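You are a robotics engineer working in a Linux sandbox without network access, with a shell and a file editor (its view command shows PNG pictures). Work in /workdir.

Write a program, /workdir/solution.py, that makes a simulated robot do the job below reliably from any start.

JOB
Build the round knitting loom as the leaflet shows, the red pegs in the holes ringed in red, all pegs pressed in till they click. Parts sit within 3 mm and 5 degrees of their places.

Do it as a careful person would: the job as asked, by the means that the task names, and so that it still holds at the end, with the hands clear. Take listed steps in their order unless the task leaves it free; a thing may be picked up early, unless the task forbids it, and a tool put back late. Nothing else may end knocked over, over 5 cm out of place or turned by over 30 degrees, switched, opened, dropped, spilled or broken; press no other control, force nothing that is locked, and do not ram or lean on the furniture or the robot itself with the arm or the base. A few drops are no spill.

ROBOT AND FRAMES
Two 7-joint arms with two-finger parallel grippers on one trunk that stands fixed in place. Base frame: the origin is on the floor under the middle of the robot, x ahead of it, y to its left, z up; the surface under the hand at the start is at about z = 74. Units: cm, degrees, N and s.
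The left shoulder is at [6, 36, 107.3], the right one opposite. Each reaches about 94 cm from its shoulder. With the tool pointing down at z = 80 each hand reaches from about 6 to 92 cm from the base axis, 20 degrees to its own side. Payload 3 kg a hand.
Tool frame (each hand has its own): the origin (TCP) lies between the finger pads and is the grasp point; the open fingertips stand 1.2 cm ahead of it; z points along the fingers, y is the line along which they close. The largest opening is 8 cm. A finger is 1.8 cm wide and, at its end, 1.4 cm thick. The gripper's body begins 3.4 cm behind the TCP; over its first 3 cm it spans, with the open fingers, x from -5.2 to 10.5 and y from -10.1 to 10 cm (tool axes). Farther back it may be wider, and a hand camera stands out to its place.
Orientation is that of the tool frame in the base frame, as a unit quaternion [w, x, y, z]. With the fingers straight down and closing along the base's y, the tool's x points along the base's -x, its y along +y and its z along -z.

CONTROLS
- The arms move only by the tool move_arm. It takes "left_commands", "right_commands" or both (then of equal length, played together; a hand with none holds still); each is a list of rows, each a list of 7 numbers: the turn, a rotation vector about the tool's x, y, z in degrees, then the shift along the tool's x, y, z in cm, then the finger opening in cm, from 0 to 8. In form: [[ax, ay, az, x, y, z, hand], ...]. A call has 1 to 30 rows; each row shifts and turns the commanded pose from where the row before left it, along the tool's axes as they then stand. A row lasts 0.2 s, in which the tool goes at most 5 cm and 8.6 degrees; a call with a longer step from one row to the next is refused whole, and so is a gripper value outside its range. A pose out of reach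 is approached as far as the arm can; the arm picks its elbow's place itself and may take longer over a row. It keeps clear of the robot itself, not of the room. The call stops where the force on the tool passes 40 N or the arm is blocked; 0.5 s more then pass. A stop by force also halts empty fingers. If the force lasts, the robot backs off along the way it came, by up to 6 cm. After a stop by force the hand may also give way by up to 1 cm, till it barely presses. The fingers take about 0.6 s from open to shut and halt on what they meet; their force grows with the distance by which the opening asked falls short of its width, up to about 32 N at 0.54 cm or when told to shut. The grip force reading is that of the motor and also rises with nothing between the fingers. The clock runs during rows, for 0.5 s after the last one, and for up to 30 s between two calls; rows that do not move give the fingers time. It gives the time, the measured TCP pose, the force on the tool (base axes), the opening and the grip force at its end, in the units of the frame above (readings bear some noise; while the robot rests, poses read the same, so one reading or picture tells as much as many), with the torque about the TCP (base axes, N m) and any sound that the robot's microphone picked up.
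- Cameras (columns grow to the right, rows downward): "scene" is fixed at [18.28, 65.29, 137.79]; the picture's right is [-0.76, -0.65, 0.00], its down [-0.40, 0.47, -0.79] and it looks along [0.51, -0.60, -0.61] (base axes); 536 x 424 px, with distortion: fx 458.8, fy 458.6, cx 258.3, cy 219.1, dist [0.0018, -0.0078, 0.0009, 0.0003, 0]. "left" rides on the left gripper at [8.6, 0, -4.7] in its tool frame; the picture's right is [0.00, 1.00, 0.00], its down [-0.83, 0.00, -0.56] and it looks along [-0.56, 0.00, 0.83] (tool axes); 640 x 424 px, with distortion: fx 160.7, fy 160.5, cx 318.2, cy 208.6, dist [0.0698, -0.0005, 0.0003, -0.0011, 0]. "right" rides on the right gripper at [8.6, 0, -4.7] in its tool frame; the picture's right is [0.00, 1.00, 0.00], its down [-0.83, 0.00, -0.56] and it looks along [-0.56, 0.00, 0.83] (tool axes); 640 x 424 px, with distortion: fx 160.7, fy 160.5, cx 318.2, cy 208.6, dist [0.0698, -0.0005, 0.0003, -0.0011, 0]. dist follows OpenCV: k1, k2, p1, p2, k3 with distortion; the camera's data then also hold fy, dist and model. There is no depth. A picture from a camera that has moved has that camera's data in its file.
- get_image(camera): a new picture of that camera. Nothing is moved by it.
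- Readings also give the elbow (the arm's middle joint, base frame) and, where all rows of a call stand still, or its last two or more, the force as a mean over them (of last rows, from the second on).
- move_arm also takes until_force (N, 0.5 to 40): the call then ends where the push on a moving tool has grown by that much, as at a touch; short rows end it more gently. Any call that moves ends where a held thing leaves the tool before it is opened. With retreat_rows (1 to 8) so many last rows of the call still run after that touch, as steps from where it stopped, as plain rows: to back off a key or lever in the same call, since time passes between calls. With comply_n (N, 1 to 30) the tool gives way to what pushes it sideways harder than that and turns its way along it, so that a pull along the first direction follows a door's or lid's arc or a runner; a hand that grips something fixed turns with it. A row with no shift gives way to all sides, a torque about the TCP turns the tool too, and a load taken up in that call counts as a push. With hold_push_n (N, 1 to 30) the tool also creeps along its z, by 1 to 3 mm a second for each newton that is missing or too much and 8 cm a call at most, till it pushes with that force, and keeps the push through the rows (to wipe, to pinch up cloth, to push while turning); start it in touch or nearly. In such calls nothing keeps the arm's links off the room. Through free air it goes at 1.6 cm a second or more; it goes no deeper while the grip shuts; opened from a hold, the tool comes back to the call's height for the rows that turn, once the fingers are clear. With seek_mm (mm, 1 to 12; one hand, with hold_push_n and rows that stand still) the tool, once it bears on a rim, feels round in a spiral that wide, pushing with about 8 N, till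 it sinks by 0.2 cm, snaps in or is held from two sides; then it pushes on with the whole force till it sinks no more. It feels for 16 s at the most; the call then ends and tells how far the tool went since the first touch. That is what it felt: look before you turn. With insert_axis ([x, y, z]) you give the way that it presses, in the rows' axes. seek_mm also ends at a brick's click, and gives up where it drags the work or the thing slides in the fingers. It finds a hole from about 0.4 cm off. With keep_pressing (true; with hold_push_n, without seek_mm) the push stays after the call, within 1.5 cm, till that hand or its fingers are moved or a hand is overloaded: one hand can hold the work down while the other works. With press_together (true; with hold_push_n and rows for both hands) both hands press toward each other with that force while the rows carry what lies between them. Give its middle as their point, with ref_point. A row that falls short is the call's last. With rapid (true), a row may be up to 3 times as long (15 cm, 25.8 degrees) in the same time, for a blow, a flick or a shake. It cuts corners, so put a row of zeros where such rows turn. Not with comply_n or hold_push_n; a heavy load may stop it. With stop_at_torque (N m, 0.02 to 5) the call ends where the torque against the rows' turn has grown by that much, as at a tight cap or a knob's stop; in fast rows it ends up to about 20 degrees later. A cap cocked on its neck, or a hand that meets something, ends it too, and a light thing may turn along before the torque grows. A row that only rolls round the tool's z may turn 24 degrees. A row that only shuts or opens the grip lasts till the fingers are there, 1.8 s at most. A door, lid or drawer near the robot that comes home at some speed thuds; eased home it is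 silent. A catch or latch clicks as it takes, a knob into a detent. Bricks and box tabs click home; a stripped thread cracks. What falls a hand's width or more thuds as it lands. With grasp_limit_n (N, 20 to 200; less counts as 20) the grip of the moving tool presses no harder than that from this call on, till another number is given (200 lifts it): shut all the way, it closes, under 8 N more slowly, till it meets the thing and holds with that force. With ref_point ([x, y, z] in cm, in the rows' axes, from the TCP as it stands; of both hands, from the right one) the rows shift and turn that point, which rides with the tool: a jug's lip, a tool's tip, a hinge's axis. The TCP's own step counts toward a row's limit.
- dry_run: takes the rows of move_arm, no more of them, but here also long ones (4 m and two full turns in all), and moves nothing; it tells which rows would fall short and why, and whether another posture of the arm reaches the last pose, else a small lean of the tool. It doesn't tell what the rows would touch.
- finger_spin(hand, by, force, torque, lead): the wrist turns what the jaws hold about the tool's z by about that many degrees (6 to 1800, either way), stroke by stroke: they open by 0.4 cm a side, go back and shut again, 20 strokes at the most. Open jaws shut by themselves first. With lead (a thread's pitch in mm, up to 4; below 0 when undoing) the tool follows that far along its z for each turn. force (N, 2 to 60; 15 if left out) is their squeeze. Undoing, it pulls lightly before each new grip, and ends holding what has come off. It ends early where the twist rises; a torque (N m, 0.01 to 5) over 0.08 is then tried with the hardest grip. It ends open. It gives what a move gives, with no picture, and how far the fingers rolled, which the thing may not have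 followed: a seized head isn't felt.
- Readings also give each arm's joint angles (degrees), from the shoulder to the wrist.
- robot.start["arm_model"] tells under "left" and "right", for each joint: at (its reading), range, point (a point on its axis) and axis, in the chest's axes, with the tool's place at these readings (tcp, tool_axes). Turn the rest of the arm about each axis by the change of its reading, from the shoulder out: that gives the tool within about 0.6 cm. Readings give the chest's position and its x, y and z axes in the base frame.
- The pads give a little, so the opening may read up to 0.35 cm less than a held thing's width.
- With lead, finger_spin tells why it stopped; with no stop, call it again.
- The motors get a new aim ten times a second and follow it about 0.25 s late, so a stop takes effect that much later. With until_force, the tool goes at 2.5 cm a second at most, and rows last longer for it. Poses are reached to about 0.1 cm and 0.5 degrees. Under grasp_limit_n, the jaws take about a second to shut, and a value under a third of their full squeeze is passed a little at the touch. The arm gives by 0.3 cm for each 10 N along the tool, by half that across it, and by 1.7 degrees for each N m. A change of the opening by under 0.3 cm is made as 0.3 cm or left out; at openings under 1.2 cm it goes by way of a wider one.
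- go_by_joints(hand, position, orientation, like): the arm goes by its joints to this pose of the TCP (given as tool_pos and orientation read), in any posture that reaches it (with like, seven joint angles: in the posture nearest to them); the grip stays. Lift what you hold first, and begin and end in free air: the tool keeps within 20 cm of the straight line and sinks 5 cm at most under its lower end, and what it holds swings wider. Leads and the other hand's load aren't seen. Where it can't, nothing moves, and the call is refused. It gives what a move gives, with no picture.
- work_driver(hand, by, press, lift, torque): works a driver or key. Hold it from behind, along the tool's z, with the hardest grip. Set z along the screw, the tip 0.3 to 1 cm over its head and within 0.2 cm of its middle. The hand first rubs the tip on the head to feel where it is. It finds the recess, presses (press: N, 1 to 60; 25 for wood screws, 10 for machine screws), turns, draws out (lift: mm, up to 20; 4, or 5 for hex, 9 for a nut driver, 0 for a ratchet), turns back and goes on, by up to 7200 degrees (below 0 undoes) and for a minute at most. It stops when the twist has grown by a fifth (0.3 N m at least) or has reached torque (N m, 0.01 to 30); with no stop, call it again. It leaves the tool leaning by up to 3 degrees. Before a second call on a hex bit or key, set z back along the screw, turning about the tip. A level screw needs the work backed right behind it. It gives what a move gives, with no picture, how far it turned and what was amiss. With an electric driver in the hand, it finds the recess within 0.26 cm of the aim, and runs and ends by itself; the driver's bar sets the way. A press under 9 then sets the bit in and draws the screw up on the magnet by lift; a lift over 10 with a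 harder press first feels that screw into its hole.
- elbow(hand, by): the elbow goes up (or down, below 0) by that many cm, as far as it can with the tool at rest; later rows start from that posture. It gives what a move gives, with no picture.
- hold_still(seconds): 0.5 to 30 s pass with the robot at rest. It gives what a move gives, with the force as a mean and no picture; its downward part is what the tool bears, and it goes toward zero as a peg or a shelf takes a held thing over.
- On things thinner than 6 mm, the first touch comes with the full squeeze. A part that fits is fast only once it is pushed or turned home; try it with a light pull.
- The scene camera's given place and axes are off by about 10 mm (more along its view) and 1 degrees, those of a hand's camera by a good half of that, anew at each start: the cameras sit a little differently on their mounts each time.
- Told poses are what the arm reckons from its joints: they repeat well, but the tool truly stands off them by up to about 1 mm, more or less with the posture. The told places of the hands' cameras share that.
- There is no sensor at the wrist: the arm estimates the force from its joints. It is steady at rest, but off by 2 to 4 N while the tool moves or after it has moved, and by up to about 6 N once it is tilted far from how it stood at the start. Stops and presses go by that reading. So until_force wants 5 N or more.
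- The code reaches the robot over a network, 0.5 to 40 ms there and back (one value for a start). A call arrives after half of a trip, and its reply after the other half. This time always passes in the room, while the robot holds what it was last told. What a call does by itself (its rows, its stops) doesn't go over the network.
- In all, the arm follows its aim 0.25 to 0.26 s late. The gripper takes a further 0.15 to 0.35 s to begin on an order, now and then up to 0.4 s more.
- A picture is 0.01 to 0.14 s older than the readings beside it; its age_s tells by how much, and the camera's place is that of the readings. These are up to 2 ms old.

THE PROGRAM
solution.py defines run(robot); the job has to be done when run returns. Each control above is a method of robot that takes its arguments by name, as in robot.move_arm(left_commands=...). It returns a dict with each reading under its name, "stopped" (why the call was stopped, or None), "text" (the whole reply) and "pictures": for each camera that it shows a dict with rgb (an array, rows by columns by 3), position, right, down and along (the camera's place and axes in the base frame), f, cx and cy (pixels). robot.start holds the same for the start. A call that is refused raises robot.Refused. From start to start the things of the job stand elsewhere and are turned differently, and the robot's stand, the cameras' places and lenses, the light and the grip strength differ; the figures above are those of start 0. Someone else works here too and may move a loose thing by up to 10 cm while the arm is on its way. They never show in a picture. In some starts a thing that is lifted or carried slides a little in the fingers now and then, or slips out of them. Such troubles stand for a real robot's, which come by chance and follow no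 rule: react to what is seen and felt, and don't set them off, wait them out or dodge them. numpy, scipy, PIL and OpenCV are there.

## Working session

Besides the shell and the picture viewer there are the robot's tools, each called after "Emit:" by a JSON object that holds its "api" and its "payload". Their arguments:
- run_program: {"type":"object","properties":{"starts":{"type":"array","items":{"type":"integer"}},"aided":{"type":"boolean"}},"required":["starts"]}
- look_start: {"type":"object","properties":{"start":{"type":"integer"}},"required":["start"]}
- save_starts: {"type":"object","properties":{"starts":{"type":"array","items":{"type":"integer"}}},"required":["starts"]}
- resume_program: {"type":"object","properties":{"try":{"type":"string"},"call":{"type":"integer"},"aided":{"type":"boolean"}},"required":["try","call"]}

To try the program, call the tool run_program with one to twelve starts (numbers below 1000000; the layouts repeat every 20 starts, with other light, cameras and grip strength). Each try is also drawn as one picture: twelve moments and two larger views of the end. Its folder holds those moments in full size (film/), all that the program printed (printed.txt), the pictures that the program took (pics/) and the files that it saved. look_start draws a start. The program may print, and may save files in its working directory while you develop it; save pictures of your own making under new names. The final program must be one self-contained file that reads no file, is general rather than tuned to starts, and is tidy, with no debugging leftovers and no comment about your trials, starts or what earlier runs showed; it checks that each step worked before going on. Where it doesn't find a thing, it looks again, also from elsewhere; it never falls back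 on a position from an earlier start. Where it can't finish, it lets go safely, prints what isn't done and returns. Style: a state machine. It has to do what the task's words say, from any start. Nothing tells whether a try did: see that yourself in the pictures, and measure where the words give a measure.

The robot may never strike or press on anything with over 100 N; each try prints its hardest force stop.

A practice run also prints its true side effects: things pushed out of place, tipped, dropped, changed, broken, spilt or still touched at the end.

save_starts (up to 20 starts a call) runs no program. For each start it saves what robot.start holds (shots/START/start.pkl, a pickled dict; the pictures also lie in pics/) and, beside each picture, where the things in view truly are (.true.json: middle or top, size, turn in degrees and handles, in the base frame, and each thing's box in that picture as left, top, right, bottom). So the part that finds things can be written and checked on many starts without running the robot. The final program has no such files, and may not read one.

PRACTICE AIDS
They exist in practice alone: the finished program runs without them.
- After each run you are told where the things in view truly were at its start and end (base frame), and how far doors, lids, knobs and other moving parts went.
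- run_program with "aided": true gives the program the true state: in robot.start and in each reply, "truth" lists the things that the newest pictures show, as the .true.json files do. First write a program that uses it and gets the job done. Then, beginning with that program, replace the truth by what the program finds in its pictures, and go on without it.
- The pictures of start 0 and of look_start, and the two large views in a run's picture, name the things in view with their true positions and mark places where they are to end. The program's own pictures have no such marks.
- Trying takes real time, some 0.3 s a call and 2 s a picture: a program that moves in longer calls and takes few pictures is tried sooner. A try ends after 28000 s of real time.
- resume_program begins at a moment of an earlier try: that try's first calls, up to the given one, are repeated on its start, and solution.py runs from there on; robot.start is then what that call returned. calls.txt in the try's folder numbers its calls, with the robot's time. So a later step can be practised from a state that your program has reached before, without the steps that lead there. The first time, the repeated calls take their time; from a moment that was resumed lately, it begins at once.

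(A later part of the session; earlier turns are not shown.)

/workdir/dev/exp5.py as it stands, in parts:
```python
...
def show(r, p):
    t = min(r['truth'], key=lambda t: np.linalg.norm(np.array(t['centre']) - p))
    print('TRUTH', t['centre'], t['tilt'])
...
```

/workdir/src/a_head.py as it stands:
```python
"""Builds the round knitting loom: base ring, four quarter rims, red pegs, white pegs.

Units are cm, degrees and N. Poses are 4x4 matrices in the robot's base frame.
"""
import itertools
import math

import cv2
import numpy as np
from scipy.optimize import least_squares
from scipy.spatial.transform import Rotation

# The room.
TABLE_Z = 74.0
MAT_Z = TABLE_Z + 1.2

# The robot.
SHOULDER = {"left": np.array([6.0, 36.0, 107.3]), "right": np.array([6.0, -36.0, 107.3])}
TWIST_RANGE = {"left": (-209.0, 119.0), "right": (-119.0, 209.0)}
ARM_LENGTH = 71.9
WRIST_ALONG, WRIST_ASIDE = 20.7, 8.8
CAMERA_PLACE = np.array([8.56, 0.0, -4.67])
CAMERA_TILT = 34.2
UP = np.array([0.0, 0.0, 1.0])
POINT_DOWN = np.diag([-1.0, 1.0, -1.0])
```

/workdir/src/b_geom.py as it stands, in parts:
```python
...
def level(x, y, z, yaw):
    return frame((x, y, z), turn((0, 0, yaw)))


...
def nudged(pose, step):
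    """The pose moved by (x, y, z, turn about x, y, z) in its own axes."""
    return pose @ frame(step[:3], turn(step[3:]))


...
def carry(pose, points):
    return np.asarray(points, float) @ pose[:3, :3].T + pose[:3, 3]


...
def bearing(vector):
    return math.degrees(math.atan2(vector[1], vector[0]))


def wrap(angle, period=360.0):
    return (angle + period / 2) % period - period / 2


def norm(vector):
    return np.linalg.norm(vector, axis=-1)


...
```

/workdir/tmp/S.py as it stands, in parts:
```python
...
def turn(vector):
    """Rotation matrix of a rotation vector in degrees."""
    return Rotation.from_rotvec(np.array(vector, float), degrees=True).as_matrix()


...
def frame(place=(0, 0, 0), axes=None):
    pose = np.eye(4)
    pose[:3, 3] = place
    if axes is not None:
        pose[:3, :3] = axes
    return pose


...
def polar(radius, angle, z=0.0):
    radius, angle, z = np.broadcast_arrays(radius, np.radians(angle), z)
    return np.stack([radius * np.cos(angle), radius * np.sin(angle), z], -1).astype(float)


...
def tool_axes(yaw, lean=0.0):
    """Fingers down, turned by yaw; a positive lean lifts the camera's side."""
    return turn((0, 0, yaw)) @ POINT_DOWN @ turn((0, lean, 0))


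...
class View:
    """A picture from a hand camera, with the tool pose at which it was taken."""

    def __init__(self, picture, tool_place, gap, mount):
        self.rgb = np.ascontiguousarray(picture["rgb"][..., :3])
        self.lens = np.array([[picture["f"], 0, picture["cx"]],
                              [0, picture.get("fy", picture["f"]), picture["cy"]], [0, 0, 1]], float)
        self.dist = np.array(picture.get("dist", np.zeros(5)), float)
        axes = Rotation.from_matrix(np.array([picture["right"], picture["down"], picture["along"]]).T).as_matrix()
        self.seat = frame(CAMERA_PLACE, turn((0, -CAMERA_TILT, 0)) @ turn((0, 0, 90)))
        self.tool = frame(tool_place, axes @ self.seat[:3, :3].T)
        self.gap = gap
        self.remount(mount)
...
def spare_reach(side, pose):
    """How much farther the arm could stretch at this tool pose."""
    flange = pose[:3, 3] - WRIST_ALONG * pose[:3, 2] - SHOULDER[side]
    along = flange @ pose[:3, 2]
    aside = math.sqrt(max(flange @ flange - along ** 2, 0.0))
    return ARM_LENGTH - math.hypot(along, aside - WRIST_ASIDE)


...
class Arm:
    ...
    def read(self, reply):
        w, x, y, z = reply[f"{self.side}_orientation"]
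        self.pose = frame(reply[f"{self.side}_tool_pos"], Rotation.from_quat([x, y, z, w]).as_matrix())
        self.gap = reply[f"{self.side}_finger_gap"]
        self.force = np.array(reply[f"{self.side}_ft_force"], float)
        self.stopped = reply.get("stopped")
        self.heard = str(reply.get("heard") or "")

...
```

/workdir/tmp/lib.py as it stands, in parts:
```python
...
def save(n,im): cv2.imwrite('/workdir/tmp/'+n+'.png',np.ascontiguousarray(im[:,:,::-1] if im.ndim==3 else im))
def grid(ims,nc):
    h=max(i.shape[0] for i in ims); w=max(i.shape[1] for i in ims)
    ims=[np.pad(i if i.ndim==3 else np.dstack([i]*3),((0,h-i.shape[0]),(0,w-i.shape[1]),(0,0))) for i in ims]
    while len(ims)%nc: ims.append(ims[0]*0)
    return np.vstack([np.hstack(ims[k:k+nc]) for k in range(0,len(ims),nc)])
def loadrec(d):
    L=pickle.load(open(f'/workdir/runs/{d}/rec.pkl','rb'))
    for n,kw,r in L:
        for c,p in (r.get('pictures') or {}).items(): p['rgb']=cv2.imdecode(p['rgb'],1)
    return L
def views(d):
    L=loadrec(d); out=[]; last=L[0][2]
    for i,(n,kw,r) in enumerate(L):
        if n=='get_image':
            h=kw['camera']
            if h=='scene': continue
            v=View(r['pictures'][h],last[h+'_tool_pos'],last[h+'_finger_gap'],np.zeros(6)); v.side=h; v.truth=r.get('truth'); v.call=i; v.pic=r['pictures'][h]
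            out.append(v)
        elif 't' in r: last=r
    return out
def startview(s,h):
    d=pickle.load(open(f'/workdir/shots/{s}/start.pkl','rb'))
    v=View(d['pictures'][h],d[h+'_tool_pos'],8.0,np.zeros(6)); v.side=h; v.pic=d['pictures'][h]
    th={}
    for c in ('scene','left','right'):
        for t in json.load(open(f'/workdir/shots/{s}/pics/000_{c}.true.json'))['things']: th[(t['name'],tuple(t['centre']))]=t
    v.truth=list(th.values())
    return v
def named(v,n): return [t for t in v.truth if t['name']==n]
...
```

View /workdir/tmp/o.png

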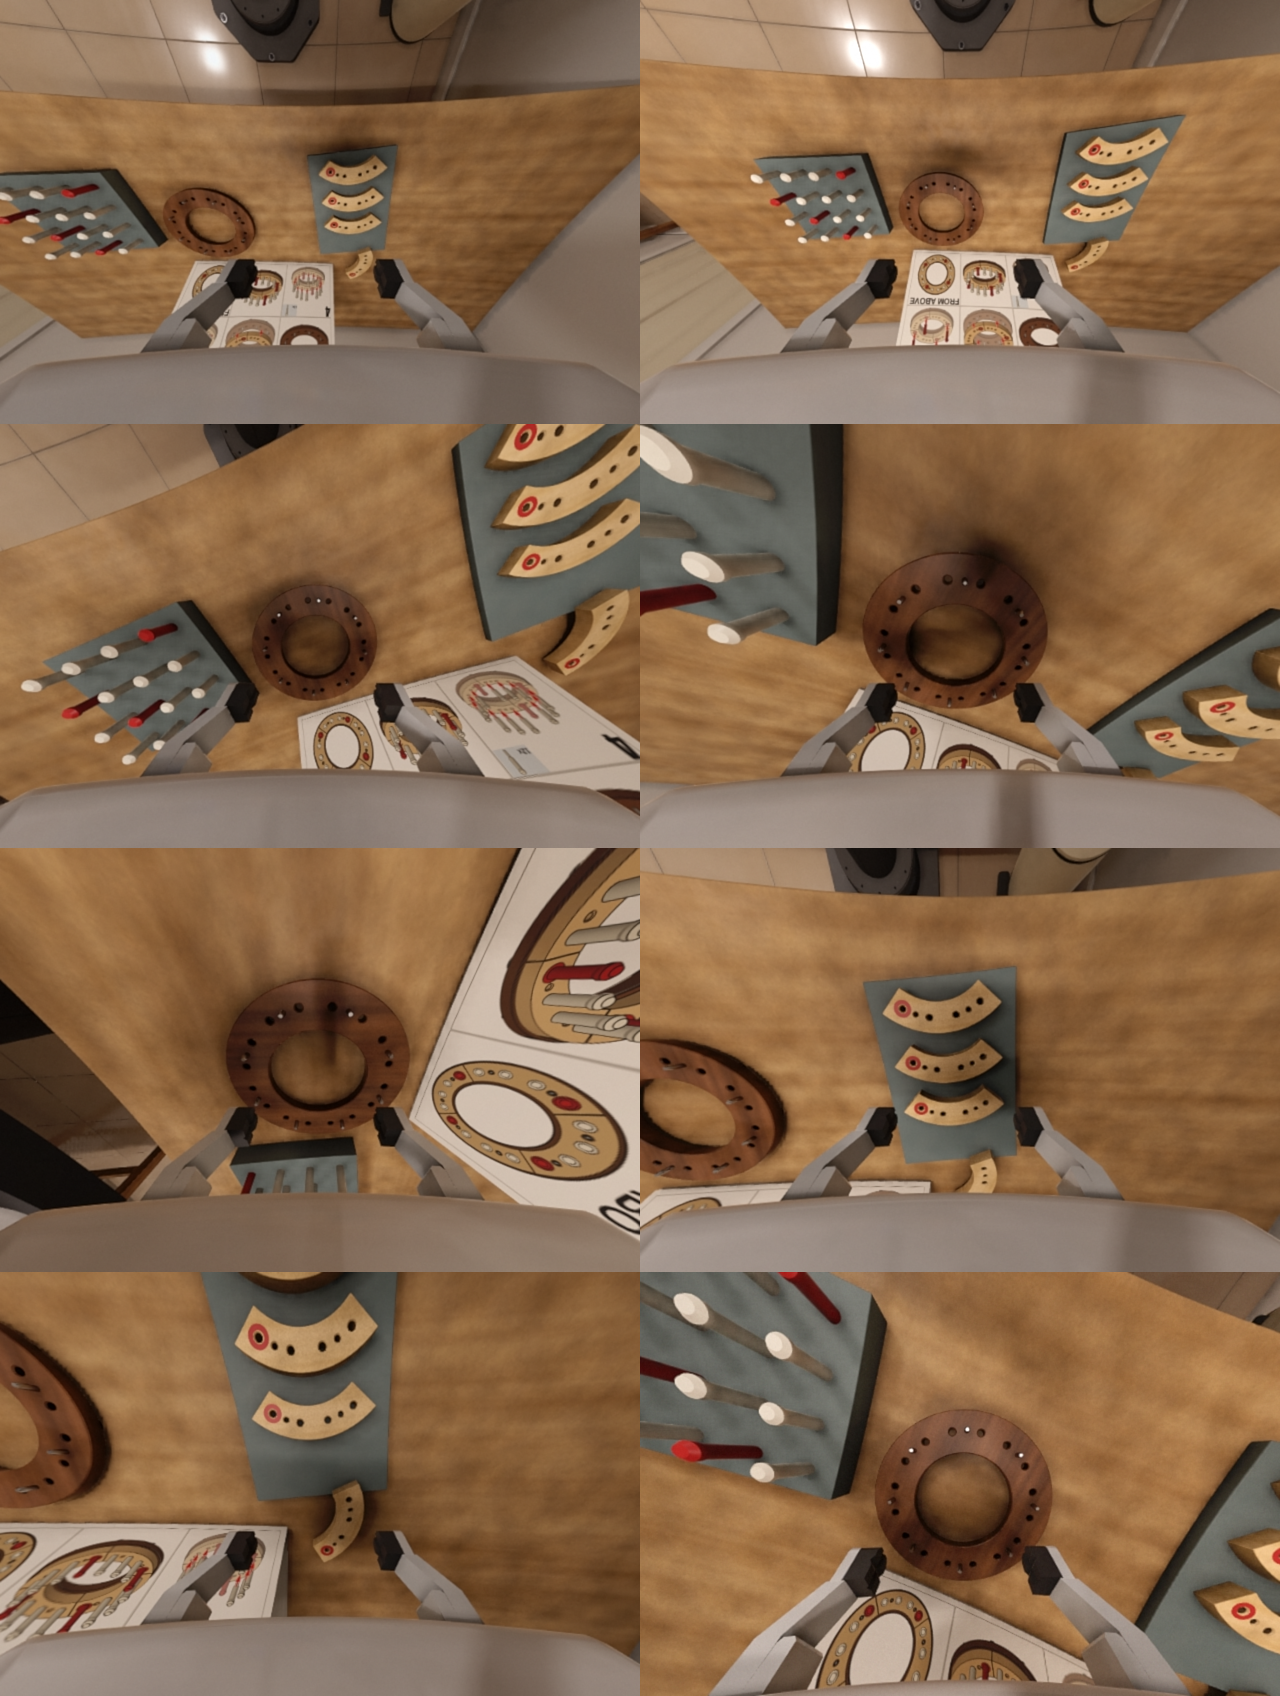

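View /workdir/tmp/o2.png

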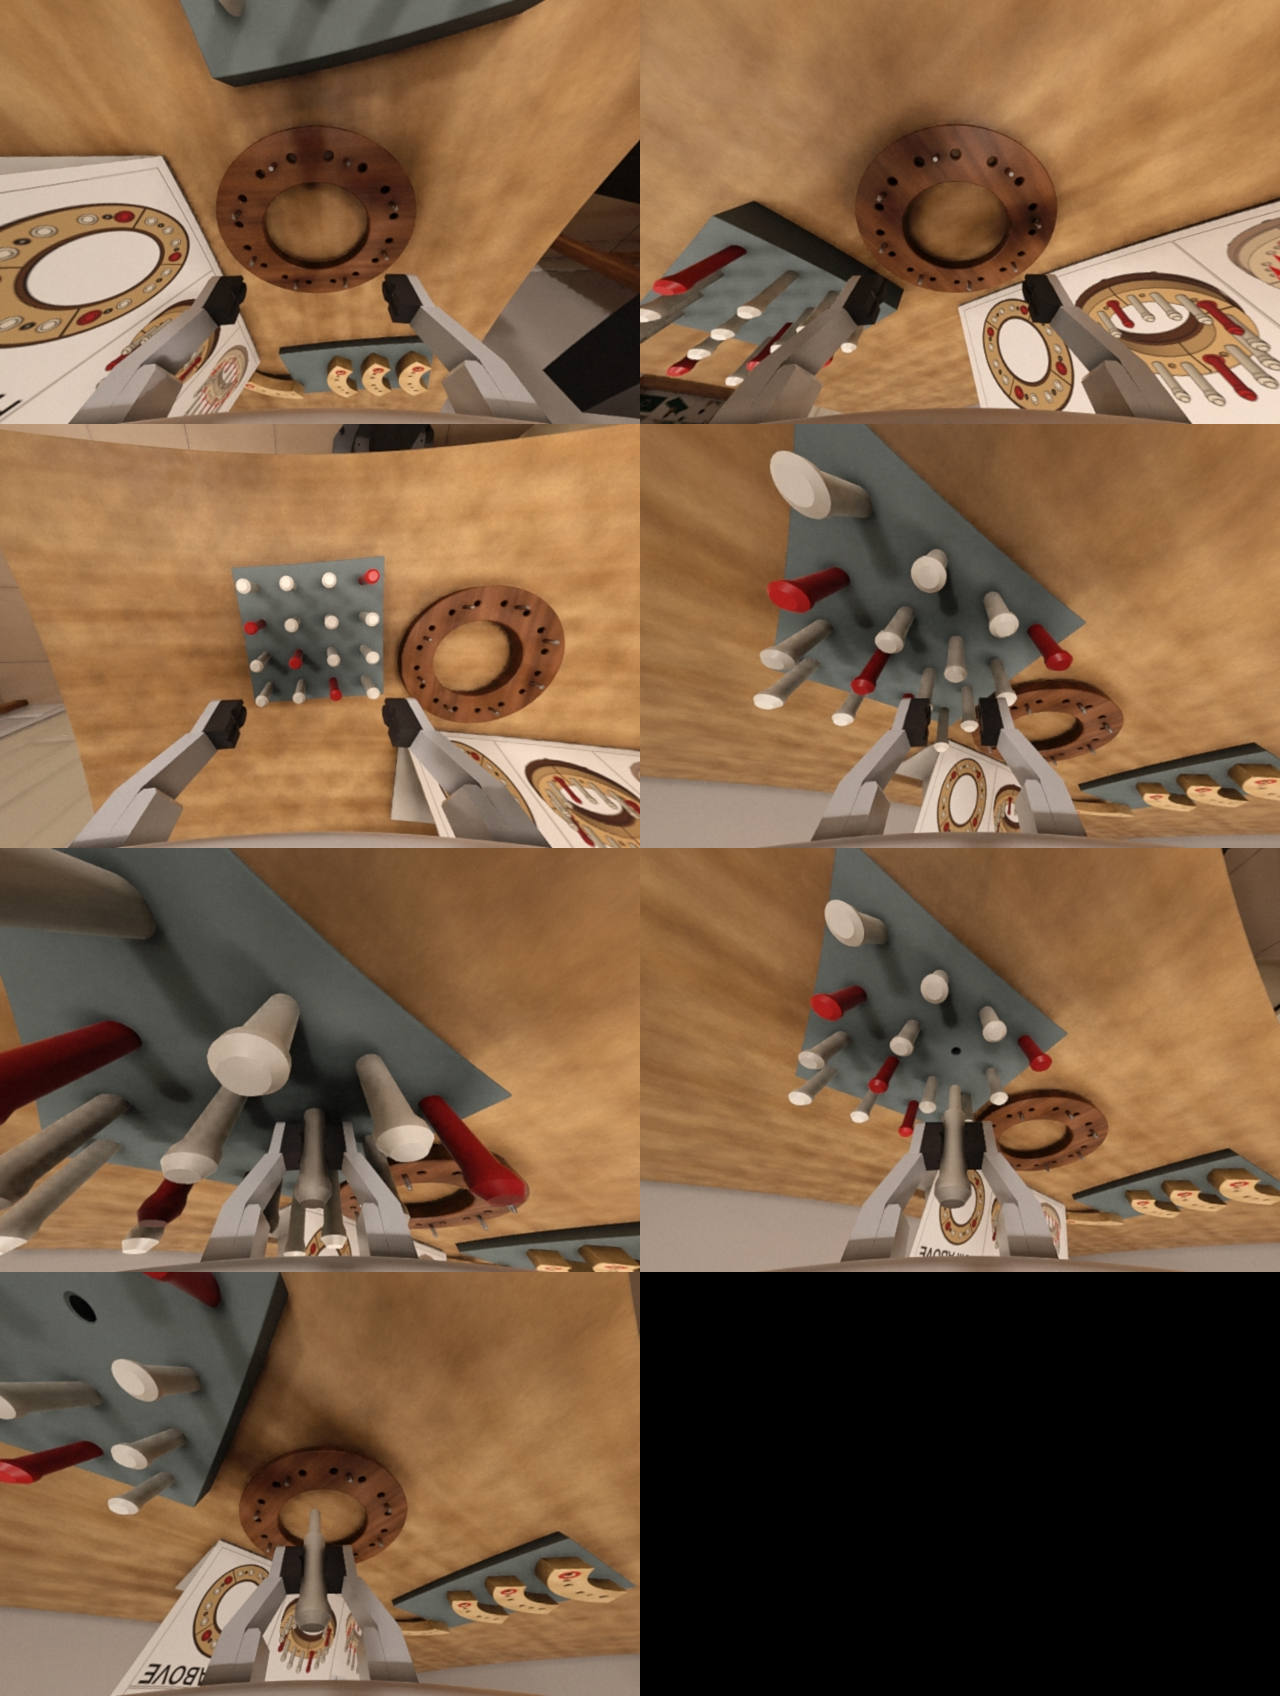

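```bash
cd /workdir/tmp && cat > t.py <<'E'
from lib import *
for s in range(20):
    v=startview(s,'left')
    ring=named(v,'loom base ring')[0]; P=np.array([t['centre'] for t in named(v,'loom peg')]); yaw=named(v,'loom peg')[0]['yaw']
    Q=P@turn((0,0,yaw)); lo,hi=Q.min(0),Q.max(0)
    sp=sorted(spare_reach('right',frame((p[0],p[1],79.2),tool_axes(0))) for p in P)
    rims=sorted(named(v,'quarter rim'),key=lambda t:t['centre'][0])
    c=np.array(ring['centre'])
    rs=min(spare_reach('right',frame(c*[1,1,0]+polar(8.5,a,79.4),tool_axes(0))) for a in range(0,360,15))
    ls=min(spare_reach('left',frame(c*[1,1,0]+polar(8.5,a,77),tool_axes(0))) for a in range(0,360,15))
    r=rims[-1]
    print(s,'ring',c[:2],'spareR %.1f L %.1f'%(rs,ls),'| pegs',len(P),'ext',(hi-lo)[:2].round(0),'ctr',(turn((0,0,yaw))@(lo+hi)/2)[:2].round(1),yaw,'spare',np.round(sp[:3],1),'| far rim',r['centre'],r['yaw']+90,r['tilt'],'%.1f'%spare_reach('left',frame(r['centre'],tool_axes(0))))
E
python t.py
```

```text
0 ring [66.   5.8] spareR -1.3 L 4.4 | pegs 11 ext [10. 15.] ctr [ 67.8 -22.1] -93.0 spare [ 8.6  9.9 11. ] | far rim [82.0, 41.1, 75.7] 243.0 8 3.7
1 ring [70.8 -6.3] spareR 0.6 L -5.8 | pegs 11 ext [10. 14.] ctr [ 66.5 -28.4] -86.0 spare [11.7 12.1 12.2] | far rim [84.9, 34.6, 75.5] 72.0 6 0.9
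2 ring [61.5 -2. ] spareR 6.7 L 4.3 | pegs 11 ext [10. 14.] ctr [ 66.1 -26.4] -89.0 spare [11.5 12.2 12.7] | far rim [81.0, 32.9, 75.9] 80.0 9 4.8
3 ring [77.9  2.4] spareR -9.6 L -7.7 | pegs 11 ext [10. 14.] ctr [ 77.6 -20.4] -89.0 spare [-1.  -0.   0.7] | far rim [87.8, 33.7, 76.0] 0.0 0 -1.9
4 ring [54.6 13. ] spareR 2.8 L 17.6 | pegs 11 ext [10. 14.] ctr [ 67.2 -13. ] -82.0 spare [6.7 7.9 8.6] | far rim [81.4, 49.5, 75.8] 125.0 10 3.2
5 ring [61.  10.6] spareR -0.2 L 10.9 | pegs 11 ext [10. 14.] ctr [ 66.1 -15.7] -92.0 spare [ 8.4 10.  11.4] | far rim [82.1, 42.4, 75.7] 77.0 8 3.5
6 ring [62.2 -6. ] spareR 8.1 L 1.4 | pegs 11 ext [10. 14.] ctr [ 72.9 -31.4] -88.0 spare [5.8 6.1 6.1] | far rim [80.1, 26.5, 76.0] 10.0 0 5.1
7 ring [75.5  6.6] spareR -9.6 L -3.8 | pegs 11 ext [10. 14.] ctr [ 76.8 -22.1] -96.0 spare [-0.1  1.3  2.4] | far rim [92.1, 37.2, 75.4] 127.0 7 -6.2
8 ring [59.2  0.5] spareR 7.3 L 7.5 | pegs 11 ext [10. 14.] ctr [ 67.1 -23.4] -90.0 spare [ 9.8 10.8 11.5] | far rim [81.9, 37.9, 75.5] 106.0 6 3.9
9 ring [76.4 11. ] spareR -12.7 L -3.1 | pegs 11 ext [10. 14.] ctr [ 76.4 -17.7] -83.0 spare [-0.2  0.5  0.9] | far rim [90.0, 42.2, 76.0] 174.0 0 -4.3
10 ring [57.3  5.3] spareR 6.0 L 11.6 | pegs 11 ext [10. 14.] ctr [ 66.9 -21.5] -79.0 spare [10.2 10.4 10.5] | far rim [84.1, 35.3, 75.5] 52.0 8 1.7
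11 ring [66.3  5.1] spareR -1.1 L 3.8 | pegs 11 ext [10. 14.] ctr [ 71.3 -20.4] -86.0 spare [5.2 6.  6.6] | far rim [83.1, 41.2, 75.9] 34.0 14 2.6
12 ring [60.3  2.4] spareR 5.3 L 7.6 | pegs 11 ext [10. 14.] ctr [ 67.4 -21.4] -87.0 spare [ 9.2 10.1 10.7] | far rim [82.3, 40.0, 75.7] 264.0 7 3.4
13 ring [64.4  3.5] spareR 1.3 L 4.7 | pegs 11 ext [10. 15.] ctr [ 67.  -21.7] -87.0 spare [ 9.6 10.5 11. ] | far rim [73.1, 35.7, 76.0] -1.0 0 12.6
14 ring [63.1  5.2] spareR 1.5 L 6.6 | pegs 11 ext [10. 14.] ctr [ 71.7 -20. ] -96.0 spare [4.2 5.8 7.2] | far rim [84.3, 37.2, 76.0] 5.0 0 1.6
15 ring [67.5  4. ] spareR -1.5 L 2.2 | pegs 11 ext [10. 14.] ctr [ 72.6 -21.4] -90.0 spare [4.  5.  5.7] | far rim [80.8, 37.1, 76.0] 4.0 0 5.0
16 ring [65.6 18. ] spareR -8.5 L 9.2 | pegs 11 ext [10. 14.] ctr [67.8 -8.3] -89.0 spare [4.  5.9 7.4] | far rim [73.3, 51.3, 76.0] 13.0 0 10.8
17 ring [67.7  4.4] spareR -1.9 L 2.2 | pegs 11 ext [10. 14.] ctr [ 71.8 -19.8] -87.0 spare [4.5 5.5 6.1] | far rim [85.5, 36.0, 75.8] -1.0 24 0.4
18 ring [64.8 11.5] spareR -3.7 L 7.8 | pegs 11 ext [10. 14.] ctr [ 71.4 -15. ] -86.0 spare [3.4 4.6 5.5] | far rim [87.7, 43.3, 75.3] 8.0 10 -2.2
19 ring [66.5  2. ] spareR 0.4 L 2.1 | pegs 11 ext [10. 14.] ctr [ 67.5 -25.1] -90.0 spare [ 9.8 10.7 11.3] | far rim [83.7, 29.4, 75.7] 65.0 8 1.9
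```

```bash
cd /workdir/tmp && ls ../runs/005_start0/film ../runs/008_start21/film && cat > t.py <<'E'
from lib import *
fs=sorted(glob.glob('../runs/005_start0/film/*.png')+glob.glob('../runs/005_start0/film/*.jpg'))
ims=[cv2.imread(f)[:,:,::-1] for f in fs]
print([i.shape for i in ims])
save('o',grid([ims[i] for i in (2,4,6,8)],2))
E
python t.py
```

```text
../runs/005_start0/film:
00_46s.png
01_46s.png
02_46s.png
03_52s.png
04_52s.png
05_52s.png
06_52s.png
07_52s.png
08_52s.png
09_56s.png
10_56s.png
11_56s.png

../runs/008_start21/film:
00_0s.png
01_6s.png
02_6s.png
03_14s.png
04_20s.png
05_20s.png
06_27s.png
07_27s.png
08_34s.png
09_40s.png
10_40s.png
11_44s.png
[(400, 640, 3), (400, 640, 3), (400, 640, 3), (400, 640, 3), (400, 640, 3), (400, 640, 3), (400, 640, 3), (400, 640, 3), (400, 640, 3), (400, 640, 3), (400, 640, 3), (400, 640, 3)]
```

View /workdir/tmp/o.png

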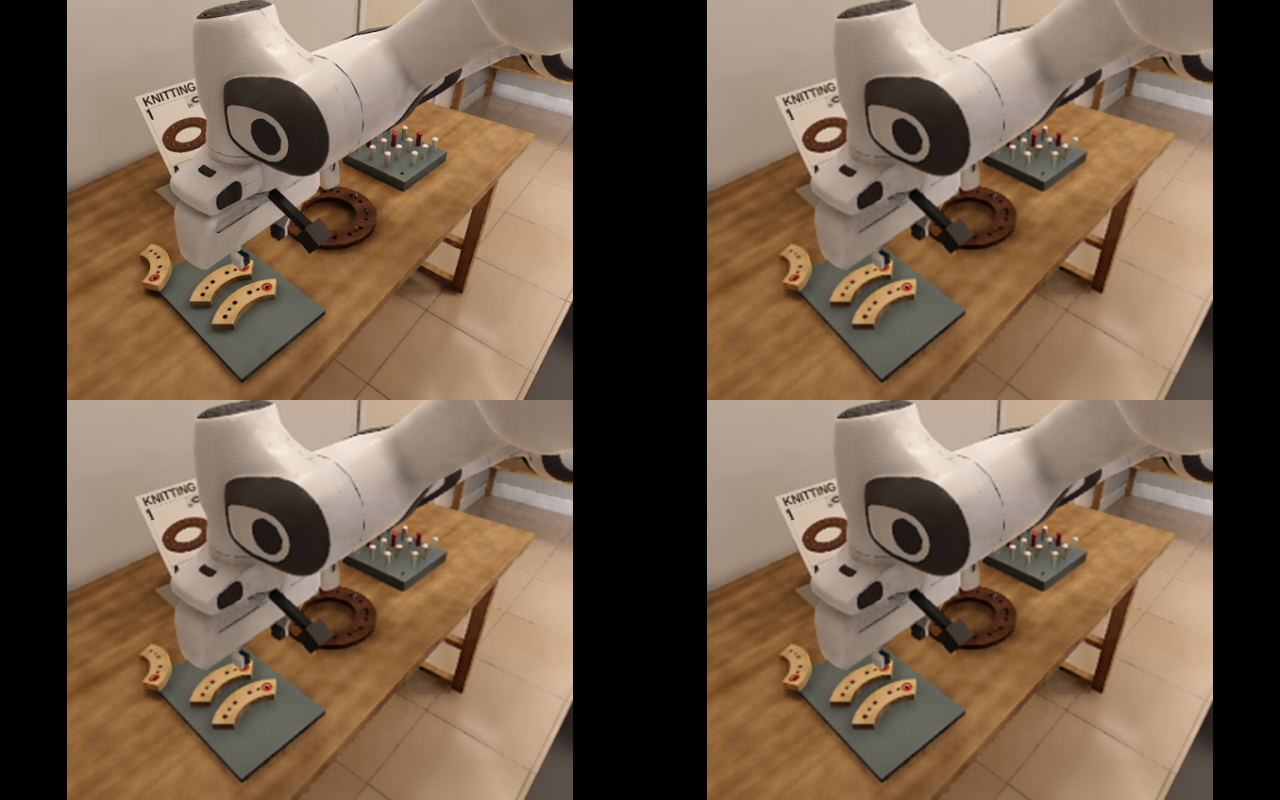

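```bash
cd /workdir
python - <<'E'
import re
h=open('/workdir/src/a_head.py').read()
h=h.replace('''# The room.
TABLE_Z = 74.0
MAT_Z = TABLE_Z + 1.2
''','''# The table and what stands on it.
TABLE_Z = 74.0
MAT_Z = TABLE_Z + 1.2
MAT_HALF = (15.0, 9.5)
HOLDER_Z = TABLE_Z + 3.1
HOLDER_HALF = (9.7, 9.7)
HOLDER_PITCH = 4.8
HOLDER_PEG_TOP = TABLE_Z + 7.2
LEAFLET_HALF_WIDTH = 21.5
LEAFLET_LEAN = 25.0

# The kit.
RING_Z = TABLE_Z + 1.7
RING_RADII = (6.0, 10.8)
RIM_RADII = (6.6, 10.4)
RIM_HEIGHT = 1.6
RIM_HALF_ANGLE = 44.3
HOLE_CIRCLE = 8.5
HOLE_ANGLES = -33.75 + 22.5 * np.arange(16)
PEG_LENGTH = 6.5
SEATED_PEG_TOP = TABLE_Z + 7.4
''')
open('/workdir/src/a_head.py','w').write(h)
E
cat > src/c_view.py <<'E'


# ---------------------------------------------------------------- pictures

class View:
    """A picture from a hand camera, with the tool pose at which it was taken.

    Its colours are kept as tones: ln(R/G), ln(G/B) and ln(G), less those of the table.
    """

    def __init__(self, picture, tool_place, gap, mount, table_tone=0.0):
        light = np.log(picture["rgb"][..., :3].astype(np.float32) + 4)
        red, green, blue = np.moveaxis(light, -1, 0)
        self.tone = np.dstack([red - green, green - blue, green]) - np.float32(table_tone)
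        self.lens = np.array([picture["f"], picture.get("fy", picture["f"])], float)
        self.middle = np.array([picture["cx"], picture["cy"]], float)
        self.dist = np.array(picture.get("dist", np.zeros(5)), float)
        axes = Rotation.from_matrix(np.array([picture["right"], picture["down"], picture["along"]]).T).as_matrix()
        self.seat = frame(CAMERA_PLACE, turn((0, -CAMERA_TILT, 0)) @ turn((0, 0, 90)))
        self.tool = frame(tool_place, axes @ self.seat[:3, :3].T)
        self.remount(mount)
        self.clear = np.ones(self.tone.shape[:2], np.uint8)
        for outline in hand_outlines(gap):
            cv2.fillPoly(self.clear, [self.project(carry(self.tool, outline)).astype(np.int32)], 0)
        self.clear = cv2.erode(self.clear, np.ones((5, 5) if np.any(mount) else (21, 21), np.uint8))

    def remount(self, mount):
        self.camera = nudged(self.tool @ self.seat, mount)
        self.eye = self.camera[:3, 3]

    def project(self, points):
        local = (np.asarray(points, float) - self.eye) @ self.camera[:3, :3]
        flat = local[..., :2] / np.maximum(local[..., 2:], 0.2 * norm(local)[..., None])
        x, y = flat[..., 0], flat[..., 1]
        k1, k2, p1, p2, k3 = self.dist
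        r2 = x * x + y * y
        gain = 1 + r2 * (k1 + r2 * (k2 + r2 * k3))
        bent = np.stack([x * gain + 2 * p1 * x * y + p2 * (r2 + 2 * x * x),
                         y * gain + p1 * (r2 + 2 * y * y) + 2 * p2 * x * y], -1)
        ahead = local[..., 2:] > 0.2 * norm(local)[..., None]
        return np.where(ahead, self.lens * bent + self.middle, 5000.0 * np.sign(flat + 1e-9))

    def sample(self, points):
        """The tones at a table of points, and which of the points the camera sees."""
        pixels = self.project(points).astype(np.float32)
        tone = cv2.remap(self.tone, pixels, None, cv2.INTER_LINEAR, borderMode=cv2.BORDER_REPLICATE)
        return tone, cv2.remap(self.clear, pixels, None, cv2.INTER_NEAREST) > 0

    def patch(self, pose, half, cell):
        """The picture laid onto the xy plane of a pose: rows go with y, columns with x."""
        return self.sample(carry(pose, square_grid(half, cell)))


def hand_outlines(gap):
    """What the hand hides from its own camera, as outlines in the tool frame."""
    across = np.linspace(-10, 10, 21)
    yield [(3.0, y, -3.6) for y in across] + [(3.0, y, -7.0) for y in across[::-1]]
    for sign in (-1, 1):
        yield [(x, sign * (gap / 2 + y), z) for x, y, z in
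               [(0.9, 0, 1.2), (0.9, 0.9, 1.2), (1.0, 1.8, -1.2), (1.1, 2.7, -3.8), (1.1, 0.6, -3.8),
                (-1.0, 0.6, -3.8), (-0.9, 0, -0.8), (-0.9, 0, 1.2)]]
E
cat >> src/b_geom.py <<'E'


def square_grid(half, cell):
    steps = cell * np.arange(-round(half / cell), round(half / cell) + 1)
    x, y = np.meshgrid(steps, steps)
    return np.dstack([x, y, np.zeros_like(x)])


def circle(radius, count, z=0.0):
    return polar(radius, np.arange(count) * 360 / count, z)


def rectangle(half_x, half_y, spacing=0.5):
    """Points along the outline of a rectangle."""
    corners = np.array([(-half_x, -half_y, 0), (half_x, -half_y, 0), (half_x, half_y, 0), (-half_x, half_y, 0)])
    return np.vstack([np.linspace(a, b, math.ceil(norm(b - a) / spacing), endpoint=False)
                      for a, b in zip(corners, np.roll(corners, -1, 0))])
E
cat > src/d1_marks.py <<'E'


# ---------------------------------------------------------------- finding and measuring

def ramp(value, zero, one):
    return np.clip((value - zero) / (one - zero), 0, 1)


def redness(tone):
    return ramp(tone[..., 0], 0.2, 0.4)


def walnut(tone):
    return ramp(tone[..., 0], 0.02, 0.1) * ramp(tone[..., 2], -0.05, -0.3) * ramp(tone[..., 1], -0.3, -0.2)


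def slate(tone):
    return ramp(tone[..., 0], -0.08, -0.18) * ramp(tone[..., 1], -0.1, -0.22) * ramp(tone[..., 2], 0.15, -0.05)


def whiteness(tone):
    return ramp(tone[..., 1], -0.12, -0.24) * ramp(tone[..., 2], -0.15, 0.15)


def hole_shade(tone):
    return -np.exp(tone[..., 0] + tone[..., 2])


def white_shade(tone):
    return np.exp(tone[..., 2] - tone[..., 1])


def red_shade(tone):
    return 2 * ramp(tone[..., 0], 0.0, 0.6)


def disc_match(shade, radius, cell):
    """How much each place looks like the middle of a disc that stands out, from -1 to 1."""
    disc = ramp(norm(square_grid(1.55 * radius, cell)), radius + 0.1, radius - 0.1).astype(np.float32)
    shade = cv2.copyMakeBorder(shade.astype(np.float32), *[len(disc) // 2] * 4, cv2.BORDER_REPLICATE)
    mean = cv2.blur(shade, disc.shape)
    spread = np.sqrt(np.maximum(cv2.blur(shade * shade, disc.shape) - mean * mean, 0))
    match = cv2.filter2D(shade, -1, (disc - disc.mean()) / (disc.std() * disc.size))
    inner = slice(len(disc) // 2, -(len(disc) // 2))
    return (match / np.hypot(spread, 0.04 * np.abs(mean) + 1e-3))[inner, inner]


def search(view, layers, centre, reach, yaws, cell):
    """The best match of a level pattern near a centre, as score, x, y and yaw.

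    A layer of the pattern is a height, a measure of evidence, points and their total weight.
    """
    extent = max(norm(points[:, :2]).max() for _, _, points, _ in layers) + cell
    size = round(extent / cell)
    maps = {}
    for height, evidence, _, _ in layers:
        if (height, evidence) not in maps:
            tone, seen = view.patch(frame((*centre[:2], height)), (round(reach / cell) + size) * cell, cell)
            maps[height, evidence] = np.float32(evidence(tone) * seen)
    best = (-np.inf, 0.0, 0.0, 0.0)
    for yaw in yaws:
        kernels = {key: np.zeros((2 * size + 1,) * 2, np.float32) for key in maps}
        for height, evidence, points, weight in layers:
            cells = np.round(points @ turn((0, 0, -yaw)) / cell).astype(int) + size
            np.add.at(kernels[height, evidence], (cells[:, 1], cells[:, 0]), weight / len(points))
        total = sum(cv2.matchTemplate(maps[key], kernels[key], cv2.TM_CCORR) for key in maps)
        _, score, _, place = cv2.minMaxLoc(total)
        best = max(best, (score, *(centre[:2] + cell * (np.array(place) - len(total) // 2)), yaw))
    return best


Mark = collections.namedtuple("Mark", "place radius shade")


def spot(view, pose, mark, slack):
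    """The pixel at which a round mark shows near its expected place, or None."""
    cell = mark.radius / 9
    at = pose @ frame(mark.place)
    tone, seen = view.patch(at, slack + 1.55 * mark.radius, cell)
    match = disc_match(mark.shade(tone), mark.radius, cell)
    away = norm(square_grid(slack + 1.55 * mark.radius, cell))
    seen = cv2.erode(np.uint8(seen), np.ones((19, 19), np.uint8)) > 0
    row, column = np.unravel_index(np.where(seen & (away <= slack), match, -1).argmax(), match.shape)
    near = match[row - 1:row + 2, column - 1:column + 2]
    if near.shape != (3, 3) or not seen[row, column] or not 0.55 < near[1, 1] == near.max():
        return None
    fine = [(a - c) / (2 * (a - 2 * b + c) - 1e-9) for a, b, c in (near[1], near[:, 1])]
    return view.project(carry(at, (*(cell * (np.array([column, row]) + fine - len(match) // 2)), 0.0)))


def spot_all(view, pose, marks, slack):
    """The places and the pixels of those marks that show."""
    found = [(mark.place, spot(view, pose, mark, slack)) for mark in marks]
    found = [(*place, *pixel) for place, pixel in found if pixel is not None]
    return np.hsplit(np.reshape(found, (-1, 5)), [3])


def fit(view, start, marks, leeway, slacks):
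    """Moves a pose until its marks meet the picture; gives the pose and how many marks agree.

    leeway tells how far the pose is expected to be off along and about each of its axes.
    """
    leeway, step, agreeing = np.array(leeway, float), np.zeros(6), 0
    for slack in slacks:
        places, pixels = spot_all(view, nudged(start, step * leeway), marks, slack)
        if len(places) < 2:
            return start, 0

        def misses(step):
            return view.project(carry(nudged(start, step * leeway), places)) - pixels

        for loss, scale in (("soft_l1", 3.0), ("cauchy", 2.0)):
            step = least_squares(lambda step: np.r_[misses(step).ravel() / 0.3, step], step,
                                 loss=loss, f_scale=scale).x
        agreeing = int(np.sum(norm(misses(step)) < 1.2))
    return nudged(start, step * leeway), agreeing


RING_MARKS = [Mark(place, 0.43, hole_shade) for place in polar(HOLE_CIRCLE, HOLE_ANGLES, -0.07)]


def calibrate(views, ring):
    """How the camera sits on its mount, and where the ring is, from several views of its holes."""
    def unpack(guess):
        return guess[:6], nudged(ring, (guess[6], guess[7], 0, 0, 0, guess[8]))

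    def misses(guess):
        mount, pose = unpack(guess)
        for view in views:
            view.remount(mount)
        return np.vstack([view.project(carry(pose, places)) - pixels
                          for view, (places, pixels) in zip(views, sightings)])

    for view in views:
        view.remount(np.zeros(6))
    loose = (1.0, 1.0, 0.6, 1.0, 1.0, 3.0)
    sightings = [spot_all(view, fit(view, locate_ring(view, ring, 2.0), RING_MARKS, loose, (0.9, 0.5))[0], RING_MARKS, 0.3)
                 for view in views]
    guess = least_squares(lambda guess: np.r_[misses(guess).ravel() / 0.3, guess[:6] / 0.7], np.zeros(9),
                          loss="soft_l1", f_scale=2.0).x
    return (*unpack(guess), norm(misses(guess)), [len(p) for p, _ in sightings])


def locate_ring(view, near, reach):
    layers = [(RING_Z, walnut, np.vstack([circle(r, 60) for r in (6.6, 7.4, 9.5, 10.2)]), 1.0),
              (RING_Z, walnut, np.vstack([circle(4.6, 40), circle(12.2, 80)]), -1.0)]
    score, x, y, _ = search(view, layers, near[:3, 3], reach, [0.0], 0.25)
    holes = [(RING_Z, lambda tone: disc_match(hole_shade(tone), 0.43, 0.1), polar(HOLE_CIRCLE, HOLE_ANGLES), 1.0)]
    yaw0 = bearing(near[:, 0])
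    s2, x, y, yaw = search(view, holes, np.array([x, y]), 1.2, yaw0 + np.arange(-11.25, 11.25, 1.5), 0.1)
    print('   ring', round(score, 2), round(s2, 2), round(x, 2), round(y, 2), round(yaw, 1))
    return level(x, y, RING_Z, yaw)
E
sed -i 's/^import itertools/import collections\nimport itertools/' src/a_head.py
cd tmp && python - <<'E'
s=open('lib.py').read()
s=s.replace("v=View(r['pictures'][h],last[h+'_tool_pos'],last[h+'_finger_gap'],np.zeros(6)); v.side=h;","v=mkview(r['pictures'][h],last[h+'_tool_pos'],last[h+'_finger_gap'],np.zeros(6),tt[h]); v.side=h;")
s=s.replace("L=loadrec(d); out=[]; last=L[0][2]","L=loadrec(d); out=[]; last=L[0][2]; tt={h:table_tone(View(last['pictures'][h],last[h+'_tool_pos'],8.0,np.zeros(6))) for h in ('left','right')}")
s=s.replace("v=View(d['pictures'][h],d[h+'_tool_pos'],8.0,np.zeros(6)); v.side=h;","v=mkview(d['pictures'][h],d[h+'_tool_pos'],8.0,np.zeros(6),table_tone(View(d['pictures'][h],d[h+'_tool_pos'],8.0,np.zeros(6)))); v.side=h;")
s+='''
def mkview(p,pos,gap,mount,tt):
    v=View(p,pos,gap,mount,tt); v.rgb=np.ascontiguousarray(p['rgb'][...,:3]); v.args=(p,pos,gap); v.tt=tt; return v
def withmount(v,m):
    w=mkview(*v.args,m,v.tt)
    for k in ('side','truth','call','pic'): setattr(w,k,getattr(v,k,None))
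    return w
def rect(v,pose,half,cell):
    return cv2.remap(v.rgb,v.project(carry(pose,square_grid(half,cell))).astype(np.float32),None,cv2.INTER_LINEAR)
def g8(a): return np.uint8(np.clip(a,0,1)*255)
'''
open('lib.py','w').write(s)
E
cat >> ../src/d1_marks.py <<'E'


def table_tone(view):
    """The table's colour: the commonest of the yellowish ones in front of the robot."""
    tone, seen = view.patch(frame((68, view.eye[1], TABLE_Z)), 40, 0.5)
    band = np.abs(square_grid(40, 0.5)[..., 0]) < 12
    tones = tone[seen & band]
    return np.median(tones[tones[:, 1] > np.percentile(tones[:, 1], 85) - 0.12], axis=0)
E
cat > t.py <<'E'
from lib import *
import time
ims=[]
for run in ('008_start21','008_start23'):
    V=views(run); t=named(V[0],'loom base ring')[0]; print(t['centre'],t['yaw'])
    for idx in ((2,3,4),(7,8,9)):
        t0=time.time()
        r=locate_ring(V[idx[0]],level(65,5,RING_Z,0),25)
        m,ring,res,n=calibrate([V[i] for i in idx],r)
        print(m,ring[:3,3],wrap(bearing(ring[:,0])-t['yaw'],22.5),np.median(res),res.max(),n,time.time()-t0)
        for i in ((3,) if idx[0]==2 else (11,13)):
            v=withmount(V[i],m); im=v.rgb.copy()
            c,_=cv2.findContours(v.clear,cv2.RETR_LIST,cv2.CHAIN_APPROX_NONE); cv2.drawContours(im,c,-1,(0,255,0),1); ims.append(im)
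save('o',grid(ims,2))
E
python t.py
```

```text
[70.8, -6.3, 75.4] 178.0
   ring 0.51 0.2 70.45 -6.35 -2.2
   ring 0.52 0.22 70.45 -6.25 -1.5
   ring 0.48 0.19 69.1 -7.45 -13.5
   ring 0.53 0.2 69.7 -6.0 -6.0
[ 0.53  0.26 -1.28  0.33 -0.83  0.57] [70.79 -6.42 75.7 ] -0.8226623078703312 0.5606615792253954 21.636564366689516 [16, 3, 4] 0.43244123458862305
   ring 0.49 0.77 71.25 -6.4 -0.8
   ring 0.49 0.81 71.25 -6.4 -1.5
   ring 0.75 0.72 71.15 -5.9 -1.5
   ring 0.67 0.63 71.05 -6.85 -1.5
[ 0.34 -0.33  0.17  0.22 -0.12  0.65] [70.8  -6.33 75.7 ] -0.16152005140705228 0.20586420349084328 0.8235683235910202 [14, 14, 14] 0.4209103584289551
[77.9, 2.4, 75.4] -12.0
   ring 0.58 0.58 77.35 2.55 -11.2
   ring 0.58 0.6 77.35 2.55 -12.0
   ring 0.51 0.36 77.4 2.1 -12.0
   ring 0.47 0.34 78.05 2.7 -12.0
[-0.08  0.1  -0.46 -0.6  -0.05  0.65] [77.91  2.36 75.7 ] -0.1174782287933489 0.24136258480188913 0.5710502018793332 [15, 16, 15] 0.4319496154785156
   ring 0.46 0.45 77.5 2.3 -11.2
   ring 0.46 0.47 77.6 2.25 -12.0
   ring 0.64 0.45 77.65 2.15 -12.0
   ring 0.58 0.53 77.8 2.55 -12.0
[-0.39  0.12 -0.54  0.23  0.72  0.48] [77.85  2.33 75.7 ] -0.0693207498295525 0.20649460334122666 0.7933494772056658 [12, 15, 15] 0.3848135471343994
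```

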